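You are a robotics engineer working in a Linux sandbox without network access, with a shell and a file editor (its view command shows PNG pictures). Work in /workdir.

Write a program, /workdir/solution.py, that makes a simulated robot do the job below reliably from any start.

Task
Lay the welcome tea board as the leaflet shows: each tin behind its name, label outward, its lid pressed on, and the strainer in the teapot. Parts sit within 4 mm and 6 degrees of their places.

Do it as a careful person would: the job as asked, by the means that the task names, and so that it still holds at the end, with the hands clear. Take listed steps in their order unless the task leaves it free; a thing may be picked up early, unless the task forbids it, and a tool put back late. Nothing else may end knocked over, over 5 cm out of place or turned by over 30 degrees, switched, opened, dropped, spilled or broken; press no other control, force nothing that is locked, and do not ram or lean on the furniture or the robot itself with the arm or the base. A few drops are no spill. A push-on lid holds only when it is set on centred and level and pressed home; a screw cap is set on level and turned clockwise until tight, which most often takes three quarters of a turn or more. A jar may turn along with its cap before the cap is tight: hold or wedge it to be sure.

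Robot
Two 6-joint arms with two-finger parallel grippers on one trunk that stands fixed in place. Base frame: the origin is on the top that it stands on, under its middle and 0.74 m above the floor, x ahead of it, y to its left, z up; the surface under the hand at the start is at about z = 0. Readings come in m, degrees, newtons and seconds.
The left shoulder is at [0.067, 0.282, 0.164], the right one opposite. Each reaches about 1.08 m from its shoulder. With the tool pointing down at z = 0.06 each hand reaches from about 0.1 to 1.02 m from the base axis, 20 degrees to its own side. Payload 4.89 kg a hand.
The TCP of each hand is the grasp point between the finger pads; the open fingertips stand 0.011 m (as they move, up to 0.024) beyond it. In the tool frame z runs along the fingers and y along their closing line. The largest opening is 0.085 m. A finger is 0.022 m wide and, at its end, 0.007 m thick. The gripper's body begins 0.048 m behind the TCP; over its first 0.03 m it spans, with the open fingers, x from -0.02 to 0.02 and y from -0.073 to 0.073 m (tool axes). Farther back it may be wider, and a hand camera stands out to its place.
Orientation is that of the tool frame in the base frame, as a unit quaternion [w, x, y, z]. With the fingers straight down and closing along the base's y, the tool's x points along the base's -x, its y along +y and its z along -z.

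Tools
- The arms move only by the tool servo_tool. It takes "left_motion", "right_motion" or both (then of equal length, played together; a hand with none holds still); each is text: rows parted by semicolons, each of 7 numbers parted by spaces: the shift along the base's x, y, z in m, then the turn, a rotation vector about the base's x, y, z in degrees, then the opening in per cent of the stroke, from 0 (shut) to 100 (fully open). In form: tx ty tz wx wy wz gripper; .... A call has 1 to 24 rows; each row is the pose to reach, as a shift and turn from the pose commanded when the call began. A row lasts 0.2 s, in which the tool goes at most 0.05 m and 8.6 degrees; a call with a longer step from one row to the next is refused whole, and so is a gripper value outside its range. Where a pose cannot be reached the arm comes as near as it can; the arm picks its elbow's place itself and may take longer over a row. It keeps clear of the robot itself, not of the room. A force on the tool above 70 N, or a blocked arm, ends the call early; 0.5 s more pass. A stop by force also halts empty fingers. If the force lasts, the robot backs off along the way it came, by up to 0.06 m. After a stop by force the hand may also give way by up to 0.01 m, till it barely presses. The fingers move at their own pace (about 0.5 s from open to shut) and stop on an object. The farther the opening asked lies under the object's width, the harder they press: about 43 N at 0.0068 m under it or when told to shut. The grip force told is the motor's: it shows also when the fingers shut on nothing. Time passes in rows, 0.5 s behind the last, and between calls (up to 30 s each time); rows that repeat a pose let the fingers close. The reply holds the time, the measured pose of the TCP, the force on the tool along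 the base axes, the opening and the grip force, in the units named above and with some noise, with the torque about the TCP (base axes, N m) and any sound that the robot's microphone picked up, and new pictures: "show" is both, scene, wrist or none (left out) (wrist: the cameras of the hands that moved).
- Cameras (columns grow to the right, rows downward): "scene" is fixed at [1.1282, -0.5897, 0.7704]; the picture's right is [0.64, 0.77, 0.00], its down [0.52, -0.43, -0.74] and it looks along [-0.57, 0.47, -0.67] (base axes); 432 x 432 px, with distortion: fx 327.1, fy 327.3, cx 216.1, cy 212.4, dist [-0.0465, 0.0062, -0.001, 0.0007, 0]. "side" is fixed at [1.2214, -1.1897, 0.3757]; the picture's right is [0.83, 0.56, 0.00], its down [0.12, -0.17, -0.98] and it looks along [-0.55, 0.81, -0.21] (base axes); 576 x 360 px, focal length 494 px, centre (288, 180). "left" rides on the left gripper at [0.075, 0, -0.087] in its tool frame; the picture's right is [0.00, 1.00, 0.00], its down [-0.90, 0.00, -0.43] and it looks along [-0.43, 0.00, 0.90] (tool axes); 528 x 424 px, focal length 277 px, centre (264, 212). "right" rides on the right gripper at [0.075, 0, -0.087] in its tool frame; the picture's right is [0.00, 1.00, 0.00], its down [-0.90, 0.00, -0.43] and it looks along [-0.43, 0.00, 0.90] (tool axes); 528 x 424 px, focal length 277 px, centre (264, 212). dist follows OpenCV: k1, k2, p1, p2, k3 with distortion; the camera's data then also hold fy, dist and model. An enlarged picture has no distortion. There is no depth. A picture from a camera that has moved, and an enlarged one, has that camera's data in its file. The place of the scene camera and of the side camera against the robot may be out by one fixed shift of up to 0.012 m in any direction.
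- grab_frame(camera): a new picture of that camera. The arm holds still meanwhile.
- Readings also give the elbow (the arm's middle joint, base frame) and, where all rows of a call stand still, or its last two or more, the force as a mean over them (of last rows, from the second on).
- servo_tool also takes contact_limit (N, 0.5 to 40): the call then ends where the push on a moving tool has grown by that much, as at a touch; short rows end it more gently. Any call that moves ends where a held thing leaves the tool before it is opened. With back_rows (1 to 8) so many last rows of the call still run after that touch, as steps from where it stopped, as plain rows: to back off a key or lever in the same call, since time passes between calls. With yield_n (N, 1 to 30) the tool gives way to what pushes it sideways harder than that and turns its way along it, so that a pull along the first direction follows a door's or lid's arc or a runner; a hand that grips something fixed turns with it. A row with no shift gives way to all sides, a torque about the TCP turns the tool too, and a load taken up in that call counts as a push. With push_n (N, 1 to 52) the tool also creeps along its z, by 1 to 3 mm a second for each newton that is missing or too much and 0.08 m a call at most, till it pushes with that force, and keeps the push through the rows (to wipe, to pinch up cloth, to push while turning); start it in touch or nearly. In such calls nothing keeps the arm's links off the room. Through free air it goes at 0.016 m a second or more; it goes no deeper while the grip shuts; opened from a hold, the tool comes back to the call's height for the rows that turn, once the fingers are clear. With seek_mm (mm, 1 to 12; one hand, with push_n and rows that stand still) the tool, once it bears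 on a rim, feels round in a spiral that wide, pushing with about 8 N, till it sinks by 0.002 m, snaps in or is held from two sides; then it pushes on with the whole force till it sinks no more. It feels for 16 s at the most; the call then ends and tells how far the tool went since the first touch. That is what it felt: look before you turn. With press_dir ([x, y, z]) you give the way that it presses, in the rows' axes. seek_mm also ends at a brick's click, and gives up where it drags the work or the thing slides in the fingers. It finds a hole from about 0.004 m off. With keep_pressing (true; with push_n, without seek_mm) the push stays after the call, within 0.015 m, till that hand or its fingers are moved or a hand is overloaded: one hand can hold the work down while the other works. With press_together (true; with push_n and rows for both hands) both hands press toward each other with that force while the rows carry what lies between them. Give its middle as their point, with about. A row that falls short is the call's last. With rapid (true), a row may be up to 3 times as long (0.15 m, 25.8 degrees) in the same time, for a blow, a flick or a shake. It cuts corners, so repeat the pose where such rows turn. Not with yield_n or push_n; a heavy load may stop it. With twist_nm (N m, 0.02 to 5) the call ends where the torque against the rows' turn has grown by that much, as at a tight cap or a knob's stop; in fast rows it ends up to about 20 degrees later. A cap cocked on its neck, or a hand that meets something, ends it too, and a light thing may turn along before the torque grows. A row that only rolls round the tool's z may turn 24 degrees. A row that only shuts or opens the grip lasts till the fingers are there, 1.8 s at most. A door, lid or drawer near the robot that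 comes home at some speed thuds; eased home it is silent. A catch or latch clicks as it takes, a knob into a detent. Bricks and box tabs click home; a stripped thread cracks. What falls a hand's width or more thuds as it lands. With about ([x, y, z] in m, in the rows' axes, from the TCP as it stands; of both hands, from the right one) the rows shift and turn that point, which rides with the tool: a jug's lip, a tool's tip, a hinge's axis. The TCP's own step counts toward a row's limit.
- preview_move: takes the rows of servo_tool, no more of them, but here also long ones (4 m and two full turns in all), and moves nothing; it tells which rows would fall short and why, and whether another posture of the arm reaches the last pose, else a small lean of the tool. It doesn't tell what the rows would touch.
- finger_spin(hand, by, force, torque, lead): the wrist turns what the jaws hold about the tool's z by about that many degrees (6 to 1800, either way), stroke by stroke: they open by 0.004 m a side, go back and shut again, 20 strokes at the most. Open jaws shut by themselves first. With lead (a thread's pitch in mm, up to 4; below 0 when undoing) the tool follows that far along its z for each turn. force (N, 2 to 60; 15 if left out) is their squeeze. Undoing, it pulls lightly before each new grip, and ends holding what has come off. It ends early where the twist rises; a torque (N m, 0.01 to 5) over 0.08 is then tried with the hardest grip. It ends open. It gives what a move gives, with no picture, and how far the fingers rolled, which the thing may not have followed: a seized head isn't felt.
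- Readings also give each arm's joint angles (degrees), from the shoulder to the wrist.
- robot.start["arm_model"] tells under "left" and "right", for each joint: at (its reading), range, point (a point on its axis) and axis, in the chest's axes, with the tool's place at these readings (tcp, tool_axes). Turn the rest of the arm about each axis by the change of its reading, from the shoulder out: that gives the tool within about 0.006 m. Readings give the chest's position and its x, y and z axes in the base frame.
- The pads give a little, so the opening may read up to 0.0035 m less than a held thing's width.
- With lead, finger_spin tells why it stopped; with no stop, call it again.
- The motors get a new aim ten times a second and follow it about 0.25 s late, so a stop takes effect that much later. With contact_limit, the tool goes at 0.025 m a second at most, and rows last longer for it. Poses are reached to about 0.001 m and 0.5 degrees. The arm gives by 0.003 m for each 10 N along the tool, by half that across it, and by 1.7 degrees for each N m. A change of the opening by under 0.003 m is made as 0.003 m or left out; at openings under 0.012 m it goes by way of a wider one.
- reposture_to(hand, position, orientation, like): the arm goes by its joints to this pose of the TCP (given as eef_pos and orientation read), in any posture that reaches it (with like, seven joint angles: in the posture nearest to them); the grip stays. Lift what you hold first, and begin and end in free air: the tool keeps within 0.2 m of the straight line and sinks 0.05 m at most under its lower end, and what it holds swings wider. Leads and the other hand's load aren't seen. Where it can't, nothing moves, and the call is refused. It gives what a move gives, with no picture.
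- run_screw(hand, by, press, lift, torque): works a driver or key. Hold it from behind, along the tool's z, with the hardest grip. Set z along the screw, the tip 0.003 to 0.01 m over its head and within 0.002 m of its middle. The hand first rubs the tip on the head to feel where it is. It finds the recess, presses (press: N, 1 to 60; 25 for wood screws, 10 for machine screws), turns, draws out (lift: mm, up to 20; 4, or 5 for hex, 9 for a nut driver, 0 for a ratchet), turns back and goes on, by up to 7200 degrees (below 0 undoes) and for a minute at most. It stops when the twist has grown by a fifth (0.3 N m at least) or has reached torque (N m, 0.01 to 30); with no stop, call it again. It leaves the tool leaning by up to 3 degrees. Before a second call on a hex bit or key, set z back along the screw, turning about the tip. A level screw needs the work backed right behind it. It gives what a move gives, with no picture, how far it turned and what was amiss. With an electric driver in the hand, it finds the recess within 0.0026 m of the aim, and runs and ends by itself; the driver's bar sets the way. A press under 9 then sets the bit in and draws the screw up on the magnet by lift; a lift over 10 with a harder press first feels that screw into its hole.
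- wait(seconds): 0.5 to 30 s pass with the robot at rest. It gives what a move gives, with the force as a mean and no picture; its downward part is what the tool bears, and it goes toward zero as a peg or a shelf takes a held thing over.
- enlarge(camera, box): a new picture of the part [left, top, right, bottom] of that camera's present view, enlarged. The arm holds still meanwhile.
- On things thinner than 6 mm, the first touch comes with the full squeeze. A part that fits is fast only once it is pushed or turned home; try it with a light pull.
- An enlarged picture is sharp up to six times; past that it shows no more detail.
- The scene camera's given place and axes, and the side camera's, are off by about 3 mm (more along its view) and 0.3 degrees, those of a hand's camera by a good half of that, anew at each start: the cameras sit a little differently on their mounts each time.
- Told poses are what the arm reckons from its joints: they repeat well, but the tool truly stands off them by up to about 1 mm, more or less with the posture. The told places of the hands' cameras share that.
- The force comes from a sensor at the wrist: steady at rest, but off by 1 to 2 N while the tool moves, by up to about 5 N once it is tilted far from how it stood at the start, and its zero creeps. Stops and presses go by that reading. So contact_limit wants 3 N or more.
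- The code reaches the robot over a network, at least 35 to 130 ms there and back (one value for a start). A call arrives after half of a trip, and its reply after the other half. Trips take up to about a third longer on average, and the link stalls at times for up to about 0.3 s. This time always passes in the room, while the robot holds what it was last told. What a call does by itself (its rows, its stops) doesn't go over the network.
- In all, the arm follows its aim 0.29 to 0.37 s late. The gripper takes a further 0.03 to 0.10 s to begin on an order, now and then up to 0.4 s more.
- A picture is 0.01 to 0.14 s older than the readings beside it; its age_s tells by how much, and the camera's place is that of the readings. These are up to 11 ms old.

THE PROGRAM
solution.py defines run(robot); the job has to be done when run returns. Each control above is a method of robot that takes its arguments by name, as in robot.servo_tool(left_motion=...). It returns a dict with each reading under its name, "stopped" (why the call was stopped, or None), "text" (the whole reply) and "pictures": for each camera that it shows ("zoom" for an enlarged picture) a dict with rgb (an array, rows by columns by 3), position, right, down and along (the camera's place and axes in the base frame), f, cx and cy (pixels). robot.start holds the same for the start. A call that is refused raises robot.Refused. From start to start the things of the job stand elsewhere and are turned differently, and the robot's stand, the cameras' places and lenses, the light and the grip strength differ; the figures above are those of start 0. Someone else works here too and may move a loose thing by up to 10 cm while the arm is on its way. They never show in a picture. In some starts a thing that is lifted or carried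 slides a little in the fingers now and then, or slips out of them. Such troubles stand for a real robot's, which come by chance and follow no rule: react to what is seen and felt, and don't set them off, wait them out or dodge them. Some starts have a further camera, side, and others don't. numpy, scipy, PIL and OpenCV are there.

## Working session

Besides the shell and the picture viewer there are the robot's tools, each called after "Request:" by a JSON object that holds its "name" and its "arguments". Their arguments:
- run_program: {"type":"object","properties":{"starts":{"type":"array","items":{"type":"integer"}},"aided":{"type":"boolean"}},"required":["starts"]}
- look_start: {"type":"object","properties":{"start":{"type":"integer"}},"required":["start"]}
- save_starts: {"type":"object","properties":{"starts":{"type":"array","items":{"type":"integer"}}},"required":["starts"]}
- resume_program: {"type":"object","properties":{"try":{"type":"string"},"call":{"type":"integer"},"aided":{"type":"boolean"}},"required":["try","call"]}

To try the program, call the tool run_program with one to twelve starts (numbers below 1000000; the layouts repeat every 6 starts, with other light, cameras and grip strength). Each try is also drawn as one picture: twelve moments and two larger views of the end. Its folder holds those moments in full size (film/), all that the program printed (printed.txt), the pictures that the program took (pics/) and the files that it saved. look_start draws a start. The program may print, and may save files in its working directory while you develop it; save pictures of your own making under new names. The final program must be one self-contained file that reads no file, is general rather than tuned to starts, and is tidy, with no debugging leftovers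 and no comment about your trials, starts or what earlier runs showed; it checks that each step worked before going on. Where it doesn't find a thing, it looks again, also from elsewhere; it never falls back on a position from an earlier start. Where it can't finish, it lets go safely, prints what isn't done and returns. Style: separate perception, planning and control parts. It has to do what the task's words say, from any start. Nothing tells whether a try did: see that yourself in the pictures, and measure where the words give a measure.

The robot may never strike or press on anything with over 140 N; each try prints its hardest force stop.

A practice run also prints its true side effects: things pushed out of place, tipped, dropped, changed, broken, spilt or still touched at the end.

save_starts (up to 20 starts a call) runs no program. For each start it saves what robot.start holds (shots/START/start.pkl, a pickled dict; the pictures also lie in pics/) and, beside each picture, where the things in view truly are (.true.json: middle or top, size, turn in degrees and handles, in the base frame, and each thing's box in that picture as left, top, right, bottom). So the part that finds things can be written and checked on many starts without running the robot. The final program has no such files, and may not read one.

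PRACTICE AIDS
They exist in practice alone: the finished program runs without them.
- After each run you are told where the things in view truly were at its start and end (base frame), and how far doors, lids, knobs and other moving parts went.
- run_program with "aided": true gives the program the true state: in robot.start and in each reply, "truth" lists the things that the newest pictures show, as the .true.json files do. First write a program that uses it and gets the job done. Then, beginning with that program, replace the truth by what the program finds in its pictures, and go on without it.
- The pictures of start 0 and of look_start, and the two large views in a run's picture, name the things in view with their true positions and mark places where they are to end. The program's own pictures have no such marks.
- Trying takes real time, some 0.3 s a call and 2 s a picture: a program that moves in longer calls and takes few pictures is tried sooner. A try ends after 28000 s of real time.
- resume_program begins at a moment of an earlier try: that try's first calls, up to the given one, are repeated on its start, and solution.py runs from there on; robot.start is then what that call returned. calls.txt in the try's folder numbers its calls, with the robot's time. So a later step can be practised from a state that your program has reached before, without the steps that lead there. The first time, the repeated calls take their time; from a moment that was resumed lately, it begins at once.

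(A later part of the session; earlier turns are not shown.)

```bash
cd /workdir/my; cat src/a_geometry.py src/b_catalogue.py
```

```text
"""Lay the welcome tea board with two arms, guided by the cameras on the hands.

Lengths are in millimetres and angles in degrees, in the robot's base frame unless said
otherwise. The file has these parts: geometry, catalogue, perception, planning, control,
looking around, and the job itself.
"""
import collections
import functools
import itertools
import math
from dataclasses import dataclass

import cv2
import numpy as np
from scipy.ndimage import maximum_filter
from scipy.spatial.transform import Rotation


# ======================================================================================
# Geometry
# ======================================================================================

def turn(x=0.0, y=0.0, z=0.0):
    """The matrix of a rotation vector."""
    return Rotation.from_rotvec([x, y, z], degrees=True).as_matrix()


def turn_vector(matrix):
    return Rotation.from_matrix(matrix).as_rotvec(degrees=True)


def unit(vectors):
    return vectors / (np.linalg.norm(vectors, axis=-1, keepdims=True) + 1e-12)


class Pose:
    """A position p and an orientation R. Calling it maps points out of its frame."""

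    def __init__(self, p=(0, 0, 0), R=None):
        self.p = np.array(p, float)
        self.R = np.eye(3) if R is None else R

    @classmethod
    def upright(cls, x, y, z, yaw=0.0):
        return cls((x, y, z), turn(z=yaw))

    def __call__(self, points):
        return np.asarray(points, float) @ self.R.T + self.p

    def __matmul__(self, other):
        return Pose(self(other.p), self.R @ other.R)

    def inverse(self):
        return Pose(-self.p @ self.R, self.R.T)

    def local(self, points):
        return (np.asarray(points, float) - self.p) @ self.R

    def shifted(self, offset):
        return Pose(self.p + offset, self.R)

    def raised(self, height):
        return self.shifted((0, 0, height))

    def at_height(self, z):
        return self.raised(z - self.p[2])

    def nudged(self, frame, delta):
        """This pose after a shift (delta[:3]) and a turn (delta[3:]) given in another frame."""
        return frame @ Pose(delta[:3], turn(*delta[3:])) @ frame.inverse() @ self

    def spun(self, angle):
        """This pose turned about its own z."""
        return Pose(self.p, self.R @ turn(z=angle))

    def offset_to(self, other):
        """The distance and the angle between two poses."""
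        return np.linalg.norm(other.p - self.p), np.linalg.norm(turn_vector(other.R @ self.R.T))

    @property
    def yaw(self):
        return math.degrees(math.atan2(-self.R[0, 1], self.R[1, 1]))

    @property
    def tilt(self):
        return math.degrees(math.acos(np.clip(self.R[2, 2], -1, 1)))


@dataclass
class Block:
    """A box whose edges along z are rounded; with full rounding it is a cylinder."""
    pose: Pose
    half: np.ndarray
    corner: float = 0.0

    def distance(self, points):
        q = np.abs(self.pose.local(points)) - self.half
        x, y, z = q[..., 0] + self.corner, q[..., 1] + self.corner, q[..., 2]
        side = np.hypot(np.maximum(x, 0), np.maximum(y, 0)) + np.minimum(np.maximum(x, y), 0)
        side -= self.corner
        return np.hypot(np.maximum(side, 0), np.maximum(z, 0)) + np.minimum(np.maximum(side, z), 0)

    def carried_by(self, pose):
        return Block(pose @ self.pose, self.half, self.corner)

    def skin(self, spacing):
        """Points spread over the surface."""
        ticks = [np.linspace(-h, h, math.ceil(2 * h / spacing) + 1) for h in self.half]
        points = np.stack(np.meshgrid(*ticks), -1).reshape(-1, 3)
        points = points[np.isclose(np.abs(points), self.half).any(1)]
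        core = np.clip(points[:, :2], self.corner - self.half[:2], self.half[:2] - self.corner)
        rim = points[:, :2] - core
        points[:, :2] = core + unit(rim) * np.abs(rim).max(1, keepdims=True)
        return self.pose(points)


def box(xs, ys, zs, corner=0.0):
    limits = np.array([xs, ys, zs], float)
    return Block(Pose(limits.mean(1)), np.ptp(limits, axis=1) / 2, corner)


def cylinder(radius, bottom, top):
    return box((-radius, radius), (-radius, radius), (bottom, top), radius)


def distance_to(blocks, points):
    """The distance from each point to the nearest block; negative inside one."""
    nearest = np.full(np.shape(points)[:-1], np.inf)
    for block in blocks:
        nearest = np.minimum(nearest, block.distance(points))
    return nearest


def circle(radius, z, count=40, x=0.0, y=0.0):
    """Points on a level circle, and the tangents there."""
    angles = (np.arange(count) + 0.5) * 2 * np.pi / count
    cos, sin = np.cos(angles), np.sin(angles)
    return np.c_[x + radius * cos, y + radius * sin, np.full(count, z)], np.c_[-sin, cos, 0 * cos]


def line(a, b, count):
    """Points on a straight line, and the tangents there."""
    a, b = np.array(a, float), np.array(b, float)
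    along = (np.arange(count)[:, None] + 0.5) / count
    return a + (b - a) * along, np.tile(unit(b - a), (count, 1))


def rectangle(x, y, z, half_x, half_y, spacing, corner=0.0):
    """Points on the straight sides of a level rectangle, and the tangents there."""
    dx, dy = half_x - corner, half_y - corner
    sides = []
    for s in (-1, 1):
        sides.append(line((x + s * half_x, y - dy, z), (x + s * half_x, y + dy, z),
                          math.ceil(2 * dy / spacing)))
        sides.append(line((x - dx, y + s * half_y, z), (x + dx, y + s * half_y, z),
                          math.ceil(2 * dx / spacing)))
    return joined(sides)


def square_around(centre, half_x, half_y, heights=(0,)):
    return centre + np.array([(i * half_x, j * half_y, z)
                              for i in (-1, 1) for j in (-1, 1) for z in heights])


def joined(curves):
    return tuple(np.vstack([np.zeros((0, 3))] + [curve[i] for curve in curves]) for i in (0, 1))


# ======================================================================================
# Catalogue: the robot's measures, the shapes of the things and the leaflet's steps
# ======================================================================================

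SIDES = {'left': 1, 'right': -1}
FULL_GAP = 85.0
POINTING_DOWN = np.diag([-1.0, 1.0, -1.0])
CAMERA_IN_TOOL = Pose((75, 0, -87), turn(y=-25.55) @ turn(z=90))
CAMERA_FOCAL, CAMERA_SIZE = 277.1, np.array([528, 424])


def attitude(yaw, pitch=0.0):
    """Fingers down and closing level; pitch leans the hand away from its camera."""
    return turn(z=yaw) @ turn(y=pitch) @ POINTING_DOWN


def fingertip(gap):
    """How far the fingertips stand beyond the TCP; the fingers swing on 57 mm links."""
    return 11 + 53 * (math.sqrt(1 - ((gap / 2 - 5.1) / 57) ** 2) - 0.755)


def finger_blocks(gap):
    """The pad, its backing and the two links of each finger, in the tool frame."""
    def link(start, end, half_width, half_thickness):
        dy, dz = np.subtract(end, start)
        middle = Pose((0, *np.add(start, end) / 2), turn(x=math.degrees(math.atan2(-dy, dz))))
        return Block(middle, np.array([half_width, half_thickness, math.hypot(dy, dz) / 2 + 4]))

    tip, inner = fingertip(gap), gap / 2
    blocks = []
    for s in (-1, 1):
        blocks += [box((-11, 11), (s * inner, s * (inner + 7)), (tip - 38, tip)),
                   box((-8, 8), (s * inner, s * (inner + 14)), (tip - 46, tip - 6)),
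                   link((s * (inner + 12), tip - 46), (s * (46 + gap / 5), -62), 14, 10),
                   link((s * (inner + 8), tip - 44), (s * 13, -77), 20, 6)]
    return blocks


HAND_BODY = [box((-20, 20), (-73, 73), (-78, -48)), cylinder(44, -280, -78),
             box((40, 100), (-25, 25), (-120, -78))]


class Shape:
    """A rigid thing: a turned profile of (radius, height), straight edges, rounded rods.

    sharp lists the profile's corners that show as rings from any side. bulk is the room that
    the thing takes up, and patch holds points at which its paint shows. The outline repeats
    after a turn by period; that is 0 for a round thing. twist is how far it may turn unnoticed.
    stages are the tilts at which it can be let go while it is being turned upright.
    """

    def __init__(self, bulk, profile=(), sharp=(), edges=(), rods=(), solid=(), patch=None,
                 paint=None, period=0, stages=(90, 180)):
        self.bulk, self.patch, self.paint, self.stages = bulk, patch, paint, stages
        self.period, self.twist = period, period / 24
        self.profile, self.sharp = np.array(profile, float).reshape(-1, 2), sharp
        self.edges, self.rods, self.solid = joined(edges), rods, solid
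        self.height = max(block.pose.p[2] + block.half[2] for block in bulk)
        self.middle = np.array([0, 0, self.height / 2])
        self.section = np.zeros((640, 240), np.uint8)
        if len(profile):
            closed = np.vstack([self.profile, (-1, profile[-1][1]), (-1, profile[0][1])])
            cv2.fillPoly(self.section, [np.round(closed * 4 + (0, 8)).astype(np.int32)], 1)
            self.section = cv2.erode(self.section, np.ones((3, 3)))

    def skin(self):
        return np.vstack([block.skin(10) for block in self.bulk])

    def blocks_at(self, pose):
        return [block.carried_by(pose) for block in self.bulk]

    def resting(self, R, spot):
        """The pose in which the thing, turned by R, rests with its middle over a spot."""
        pose = Pose(spot - R @ self.middle, R)
        return pose.raised(spot[2] - pose(self.skin)[:, 2].min())

    def tumbles(self):
        """A grid of the orientations, other than upright, in which the thing may come to rest.

        A spoon is taken to lie with its hollow up.
        """
        step = min(15, 800 / self.height)
        rolls = range(0, self.period, 30) if self.period and len(self.profile) else [0]
        for tilt in range(15, 181, 15):
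            count = max(1, round(360 * math.sin(math.radians(tilt)) / step))
            for azimuth, roll in itertools.product(np.arange(count) * 360 / count, rolls):
                yield turn(z=azimuth) @ turn(y=-tilt) @ turn(z=roll)

    def contains(self, points):
        rows = np.clip(points[..., 2] * 4 + 8.5, 0, 639).astype(int)
        columns = np.clip(np.hypot(points[..., 0], points[..., 1]) * 4 + 0.5, 0, 239).astype(int)
        return (self.section[rows, columns] > 0) | (distance_to(self.solid, points) < -0.2)

    def in_sight(self, points, eye):
        depths = np.r_[0.8, 1.5, 2.5, 4:20:2, 20:130:6]
        rays = points[:, None] + unit(eye - points)[:, None] * depths[:, None]
        return ~self.contains(rays).any(1)

    def outline(self, eye):
        """The edge points that an eye sees, and their tangents, in the thing's own frame."""
        curves = [self.edges] + self._rings(eye) + self._flanks(eye)
        for a, b, radius in self.rods:
            points, tangents = line(a, b, math.ceil(math.dist(a, b) / 4))
            across = unit(np.cross(tangents, eye - points)) * radius
            for edge in (points + across, points - across):
                free = ~self.contains(edge - 3 * unit(eye - edge))
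                curves.append((edge[free], tangents[free]))
        points, tangents = joined(curves)
        seen = self.in_sight(points, eye)
        return points[seen], tangents[seen]

    def _rings(self, eye):
        rings = []
        for i, (radius, z) in enumerate(self.profile):
            points, tangents = circle(radius, z, 16 + round(radius))
            if i in self.sharp:
                rings.append((points, tangents))
            elif 0 < i < len(self.profile) - 1:
                sight = eye - points
                outward = (sight[:, :2] * points[:, :2]).sum(1) / radius
                below, above = (dz * outward - dr * sight[:, 2]
                                for dr, dz in np.diff(self.profile[i - 1:i + 2], axis=0))
                rings.append((points[below * above < 0], tangents[below * above < 0]))
        return rings

    def _flanks(self, eye):
        flanks = []
        for (r0, z0), (r1, z1) in zip(self.profile, self.profile[1:]):
            if z1 - z0 < 3:
                continue
            slope = (r1 - r0) / (z1 - z0)
            cos = (r0 + slope * (eye[2] - z0)) / (math.hypot(eye[0], eye[1]) + 1e-9)
            if abs(cos) >= 1:
                continue
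            for s in (-1, 1):
                angle = math.atan2(eye[1], eye[0]) + s * math.acos(cos)
                x, y = math.cos(angle), math.sin(angle)
                flanks.append(line((r0 * x, r0 * y, z0), (r1 * x, r1 * y, z1),
                                   math.ceil((z1 - z0) / 4)))
        return flanks


def chain(points, radius):
    return [(a, b, radius) for a, b in zip(points, points[1:])]


def box_edges(half_x, half_y, bottom, top, spacing):
    uprights = [line((x, y, bottom), (x, y, top), math.ceil((top - bottom) / spacing))
                for x in (-half_x, half_x) for y in (-half_y, half_y)]
    return uprights + [rectangle(0, 0, z, half_x, half_y, spacing) for z in (bottom, top)]


def tin_shape(paint):
    half, shoulder, rounding = 24.0, 60.0, 3.6
    core, low, high = half - rounding, rounding, shoulder - rounding
    flat = half - 0.4 * rounding
    corners = [(core, core), (core, -core), (-core, -core), (-core, core), (core, core)]
    rods = [((x, y, low), (x, y, high), rounding) for x, y in corners[:4]]
    for z in (low, high):
        rods += chain([(x, y, z) for x, y in corners], rounding)
    return Shape(
        bulk=[box((-half, half), (-half, half), (0, shoulder), rounding),
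              cylinder(17, shoulder, 69)],
        profile=[(16.5, shoulder), (16.5, 67.5), (15, 69)], sharp=(1, 2), rods=rods,
        solid=[box((-half, half), (-half, half), (low, high), rounding),
               box((-flat, flat), (-flat, flat), (0.5, shoulder - 0.5), rounding)],
        patch=rectangle(0, 0, shoulder - 3, 20, 20, 8)[0], paint=paint, period=90)


class SpoonShape(Shape):
    """A flat handle with an oval bowl at its top."""
    BOWL_CENTRE, BOWL_RADII = np.array([0, 0, 94]), np.array([2.5, 11.5, 18])

    def __init__(self):
        edges = [line((x, y, 3), (x, y, 72), 16) for x in (-1.2, 1.2) for y in (-4.4, 4.4)]
        edges += [line((-1, y, 0), (1, y, 0), 8) for y in (-2.8, 2.8)]
        super().__init__(
            bulk=[box((-2, 2), (-5, 5), (0, 74)), box((-4, 4), (-12, 12), (74, 112))], edges=edges,
            solid=[box((-1.2, 1.2), (-4.4, 4.4), (3, 74)), box((-1.2, 1.2), (-2.8, 2.8), (0, 3))],
            period=180)

    def contains(self, points):
        in_bowl = np.linalg.norm((points - self.BOWL_CENTRE) / self.BOWL_RADII, axis=-1) < 0.95
        return in_bowl | super().contains(points)

    def _rings(self, eye):
        sight = unit((eye - self.BOWL_CENTRE) / self.BOWL_RADII)
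        stretch = np.linalg.svd(sight[None])[2][[1, 2, 0]] * self.BOWL_RADII
        points, tangents = circle(1, 0, 40)
        return [(points @ stretch + self.BOWL_CENTRE, unit(tangents @ stretch))]


def knob_lid_shape(radius, plug, paint):
    return Shape(
        bulk=[cylinder(radius, 0, 10), cylinder(9, 10, 31)],
        profile=[(plug - 2, 0), (plug, 2), (plug, 7), (radius, 7), (radius, 9), (4.8, 13.3),
                 (4.8, 17.5), (8.8, 18.5), (8.8, 28.3), (6, 31)], sharp=(4, 8, 9),
        patch=circle(radius - 6, 10, 20)[0], paint=paint, stages=(50, 130))


BOTTLE = Shape(
    bulk=[cylinder(25, 0, 105), cylinder(17, 105, 140)],
    profile=[(22, 0), (25, 3), (25.2, 29), (25.2, 33), (25.2, 66), (25.2, 70), (24.8, 88),
             (21, 100), (10, 120), (13.7, 122), (13.7, 139), (13.2, 140)], sharp=(2, 3, 4, 5, 11),
    patch=circle(8, 134, 12)[0], paint='blue')
TINS = {paint: tin_shape(paint) for paint in ('green', 'red', 'blue')}
TIN_LID = Shape(
    bulk=[cylinder(20, 0, 14)], profile=[(17.8, 11), (17.8, 0), (20, 0), (20, 12.4), (18.5, 14)],
    sharp=range(5), patch=circle(11, 11, 16)[0], paint='gold')
TEAPOT = Shape(
    bulk=[cylinder(47, 0, 62), cylinder(39, 62, 70), cylinder(28, 70, 82),
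          box((-5, 5), (-81, -40), (24, 66)), box((-6, 6), (40, 77), (32, 75))],
    profile=[(32, 0), (33.7, 2), (33.7, 14), (43, 26), (47, 32.5), (46.5, 51), (42.5, 60.5),
             (27, 74.5), (27, 82), (23.7, 81.8), (23.7, 74), (42, 48), (30, 4)], sharp=(7, 8, 9),
    rods=chain([(0, -44, 58), (0, -65, 61), (0, -73, 57), (0, -76, 48), (0, -76, 38), (0, -72, 31),
                (0, -64, 29.5), (0, -46, 29.5)], 4.6)
    + chain([(0, 47, 39), (0, 63, 48), (0, 71.5, 72.5)], 5.4),
    patch=circle(36, 67, 24)[0], paint='teal', period=360)
STRAINER = Shape(
    bulk=[cylinder(23, 0, 41), cylinder(29, 41, 51)],
    profile=[(18.5, 0), (22.8, 4.5), (22.8, 41), (29, 41), (29, 51), (21, 51), (20, 50), (20, 4)],
    sharp=(3, 4, 5, 6), patch=circle(25, 48, 20)[0], paint='pale')
JAR = Shape(
    bulk=[cylinder(25, 0, 46)],
    profile=[(23.5, 0), (25, 1.5), (25, 46), (22, 45.6), (22, 4)], sharp=(2, 3),
    patch=circle(23.5, 42, 20)[0], paint='gold')
CUP = Shape(
    bulk=[cylinder(27.5, 0, 52)],
    profile=[(19.5, 0), (21, 1.5), (21, 12.5), (27.5, 25), (27.5, 51.7), (24.6, 51.7), (24.6, 26),
             (18, 14), (18, 4)], sharp=(4, 5), patch=circle(26, 48, 20)[0], paint='pale')
JAR_LID = knob_lid_shape(25, 21, 'gold')
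TEAPOT_LID = knob_lid_shape(28, 19, 'teal')
SPOON = SpoonShape()
SPOON_HOLDER = Shape(
    bulk=[box((-12, 12), (-50, 50), (0, 31.5))], solid=[box((-12, 12), (-50, 50), (0, 31.5))],
    edges=box_edges(12, 50, 0, 31.5, 5) + [rectangle(0, y, 31.5, 3.4, 6.7, 3) for y in (-32, 32)],
    patch=rectangle(0, 0, 31.5, 8, 20, 6)[0], paint='wood', period=180)
HOLDER_SLOTS = [Pose((0, y, 2)) for y in (-32, 32)]
TIN_LABEL = np.array([(24, y, z) for y in range(-16, 17, 4) for z in range(18, 43, 4)], float)

TABLE_TOP, TRAY_FLOOR, TRAY_RIM = 0.0, 6.0, 13.0
TRAY_AREA = box((-156, 156), (-116, 116), (-500, 500), 12)
TRAY = Shape(
    bulk=[box((s * 149, s * 156), (-116, 116), (0, TRAY_RIM)) for s in (-1, 1)]
    + [box((-156, 156), (s * 109, s * 116), (0, TRAY_RIM)) for s in (-1, 1)],
    edges=[rectangle(0, 0, 12, 156, 116, 8, 14)], period=180)

# The board's frame: x toward the guest, y along the board, the origin under its middle.
BOARD_TOP, RECESS_FLOOR, CHAMFER = 22.0, 10.0, 1.5
BOTTLE_PLACES = [(-80, -75), (-80, -155)]
TIN_PLACES = [(-80, 20), (-80, 90), (-80, 160)]
TEAPOT_PLACE, JAR_PLACE = (60, -110), (78, 160)
CUP_PLACES = [(78, 25), (78, 92)]
SPOON_PLACES = [(12, 125), (12, 55)]
NAME_PLATE_X, REST_TOP, SLOT_FLOOR = -42, 54.0, 24.0


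class BoardShape(Shape):
    """The board with its recesses, name plates and spoon rest."""

    def __init__(self):
        rounds = [(*place, 25.8) for place in BOTTLE_PLACES + [JAR_PLACE]]
        rounds += [(*place, 21.9) for place in CUP_PLACES] + [(*TEAPOT_PLACE, 34.6)]
        levels = [(BOARD_TOP, CHAMFER), (BOARD_TOP - CHAMFER, 0), (RECESS_FLOOR, 0)]
        edges = [rectangle(0, 0, BOARD_TOP, 125, 200, 10, 5)]
        self.hollows = []
        for z, wider in levels:
            edges += [circle(r + wider, z, 24, x, y) for x, y, r in rounds]
            edges += [rectangle(x, y, z, 24.7 + wider, 24.7 + wider, 9, 4) for x, y in TIN_PLACES]
        for x, y, r, corner in ([(x, y, r, r) for x, y, r in rounds]
                                + [(x, y, 24.7, 0) for x, y in TIN_PLACES]):
            self.hollows.append(box((x - r, x + r), (y - r, y + r), (0, 50), corner))
        edges += [rectangle(NAME_PLATE_X, y, BOARD_TOP + 0.2, 6.9, 25.9, 7, 1)
                  for _, y in TIN_PLACES]
        edges += [rectangle(12, 90, REST_TOP, 12, 50, 6, 1)]
        edges += [rectangle(x, y, REST_TOP, 3.6, 6.7, 4, 1) for x, y in SPOON_PLACES]
        rest = box((0, 24), (40, 140), (BOARD_TOP, REST_TOP))
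        super().__init__(bulk=[box((-125, 125), (-200, 200), (0, BOARD_TOP)), rest], edges=edges,
                         solid=[rest], patch=rectangle(0, 0, BOARD_TOP, 117, 192, 30)[0],
                         paint='wood', period=360)

    def contains(self, points):
        inside = super().contains(points)
        low = points[..., 2] < BOARD_TOP - 0.2
        flare = np.clip(points[low][:, 2] - BOARD_TOP + CHAMFER, 0, None)
        inside[low] = distance_to(self.hollows, points[low]) > flare + 0.1
        return inside


BOARD = BoardShape()

# The leaflet stands loose behind the board and leans on a prop; its origin is under its low edge.
CARD = Pose((0, 0, 2), turn(y=-30))
CARD_HALF_WIDTH, CARD_HEIGHT = 212.5, 302.0
CARD_CORNERS = CARD([(0, -CARD_HALF_WIDTH, 0), (0, CARD_HALF_WIDTH, 0),
                     (0, CARD_HALF_WIDTH, CARD_HEIGHT), (0, -CARD_HALF_WIDTH, CARD_HEIGHT)])
LEAFLET = Shape(
    bulk=[box((-3, 0), (-CARD_HALF_WIDTH, CARD_HALF_WIDTH), (0, CARD_HEIGHT)).carried_by(CARD),
          box((-2, 2), (-130, 130), (0, 227)).carried_by(Pose((-187, 0, 0), turn(y=15))),
          box((-188, 0), (-CARD_HALF_WIDTH, CARD_HALF_WIDTH), (0, 6))],
    edges=[line(CARD_CORNERS[i - 1], CARD_CORNERS[i], 30) for i in range(4)], period=360)

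# The furniture of the work place.
TABLE = box((-500, 715), (-1000, 538), (-100, TABLE_TOP))
SIDE_WALL = box((-500, 1500), (538, 900), (-100, 1500))
PILLAR = box((-500, 224), (-1000, -610), (-100, 1500))
BACK_WALL = box((-600, -235), (-1000, 900), (-100, 1500))
RACKS = box((310, 600), (-1000, -660), (TABLE_TOP, 130))
WALLS = [SIDE_WALL, PILLAR, BACK_WALL]


@dataclass(frozen=True, eq=False)
class Grip:
    """A way to hold a shape.

    width is the gap of the pads on it, tips the fingertips' height above its base and slack the
    room on each side of the open fingers. yaws lists the hand's yaws against the shape. Pads on
    flat faces square the shape up. weight is the most that the shape weighs, in N.
    """
    shape: Shape
    width: float
    tips: float
    slack: float
    yaws: tuple = tuple(range(0, 360, 15))
    flat: bool = False
    weight: float = 0.8

    @property
    def opening(self):
        return self.width + 2 * self.slack

    @property
    def overlap(self):
        """How far the shape may slide down before it leaves the fingers."""
        return self.shape.height - self.tips

    @property
    def twist(self):
        """How far the shape may turn in the fingers."""
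        return 0 if self.flat else self.shape.twist


TIN_NAMES = {'green': 'sencha tin', 'red': 'breakfast tin', 'blue': 'jasmine tin'}
GRIPS = {
    'bottle': Grip(BOTTLE, 27.4, 118, 10, weight=3),
    **{TIN_NAMES[paint]: Grip(shape, 48, 30, 6, (0, 90, 180, 270), flat=True)
       for paint, shape in TINS.items()},
    'tin lid': Grip(TIN_LID, 40, 5, 4),
    'teapot': Grip(TEAPOT, 54, 74.5, 7, (90, 270), weight=3.5),
    'strainer': Grip(STRAINER, 58, 38, 7),
    'cup': Grip(CUP, 55, 35, 6),
    'sugar jar': Grip(JAR, 50, 26, 6),
    'jar lid': Grip(JAR_LID, 17.6, 15.5, 8),
    'teapot lid': Grip(TEAPOT_LID, 17.6, 15.5, 8),
    'spoon': Grip(SPOON, 4.5, 62, 9, (90, 270), flat=True, weight=0.2)}
GRIPS_WHEN_FALLEN = {
    'bottle': [GRIPS['bottle'], Grip(BOTTLE, 50, 52, 7, weight=3)],
    'jar lid': [GRIPS['jar lid'], Grip(JAR_LID, 50, -7, 5)],
    'teapot lid': [GRIPS['teapot lid'], Grip(TEAPOT_LID, 56, -7, 5)],
    'spoon': [Grip(SPOON, width, tips, 4, (0, 180), flat=True, weight=0.2)
              for width, tips in ((8.8, 36), (8.8, 15), (8.8, -5), (23, 72))]}


@dataclass(eq=False)
class Thing:
    """Something on the table. seat is its pose on the thing that carries it, None if unknown."""
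    name: str
    shape: Shape
    seat: Pose = None
    carrier: 'Thing' = None
    last_seen: np.ndarray = None

    @property
    def pose(self):
        return self.carrier.pose @ self.seat if self.carrier else self.seat

    @property
    def middle(self):
        return self.pose(self.shape.middle)

    def seen_at(self, pose):
        self.seat = self.carrier.pose.inverse() @ pose if self.carrier else pose

    def put(self, pose, carrier=None):
        self.carrier = carrier
        self.seen_at(pose)

    def blocks(self):
        return self.shape.blocks_at(self.pose) if self.seat else []

    def corners(self, margin):
        """Points that enclose the thing with a margin."""
        return np.vstack([Block(block.pose, block.half + margin).skin(1000)
                          for block in self.blocks()])


@dataclass(eq=False)
class Part(Thing):
    """A part to be laid at place on support. It sinks in by entry, and may have to snap on."""
    support: Thing = None
    place: Pose = None
    entry: float = 0.0
    snaps: bool = False
    snapped: bool = False
    label_seen: bool = False
    failed_grasps: tuple = ()

    @property
    def goal(self):
        return self.support.pose @ self.place

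    @property
    def fallen(self):
        return self.pose.tilt > 40

    @property
    def grips(self):
        usual = [GRIPS[self.name]]
        return GRIPS_WHEN_FALLEN.get(self.name, usual) if self.fallen else usual

    @property
    def facing_known(self):
        return self.label_seen or self.shape not in TINS.values()

    @property
    def spins(self):
        """The turns about its axis that leave the part as good in its place."""
        return (0,) if self.shape.period else range(0, 360, 15)

    @property
    def in_place(self):
        if not (self.seat and self.support.seat and self.facing_known):
            return False
        off = self.goal.inverse() @ self.pose
        yaw = abs(off.yaw) if self.shape.period else 0
        return np.linalg.norm(off.p) < 4 and max(off.tilt, yaw) < 6

    @property
    def laid(self):
        return self.in_place and (self.snapped or not self.snaps)


def leaflet_steps(board, plate_paints):
    """The parts in the leaflet's order; plate_paints tells which name stands before each tin."""
    def part(name, support, place, entry, snaps=False):
        return Part(name, GRIPS[name].shape, support=support, place=Pose(place), entry=entry,
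                    snaps=snaps)

    def in_recess(name, place):
        return part(name, board, (*place, RECESS_FLOOR), BOARD_TOP - RECESS_FLOOR)

    bottles = [in_recess('bottle', place) for place in BOTTLE_PLACES]
    tins = [in_recess(TIN_NAMES[paint], place) for paint, place in zip(plate_paints, TIN_PLACES)]
    tin_lids = [part('tin lid', tin, (0, 0, 60), 9, snaps=True) for tin in tins]
    teapot = in_recess('teapot', TEAPOT_PLACE)
    strainer = part('strainer', teapot, (0, 0, 39.5), 42.5)
    jar = in_recess('sugar jar', JAR_PLACE)
    cups = [in_recess('cup', place) for place in CUP_PLACES]
    lids = [part('jar lid', jar, (0, 0, 39), 7), part('teapot lid', strainer, (0, 0, 44), 7)]
    spoons = [part('spoon', board, (*place, SLOT_FLOOR), REST_TOP - SLOT_FLOOR)
              for place in SPOON_PLACES]
    return bottles + tins + tin_lids + [teapot, strainer] + cups + [jar] + lids + spoons
```

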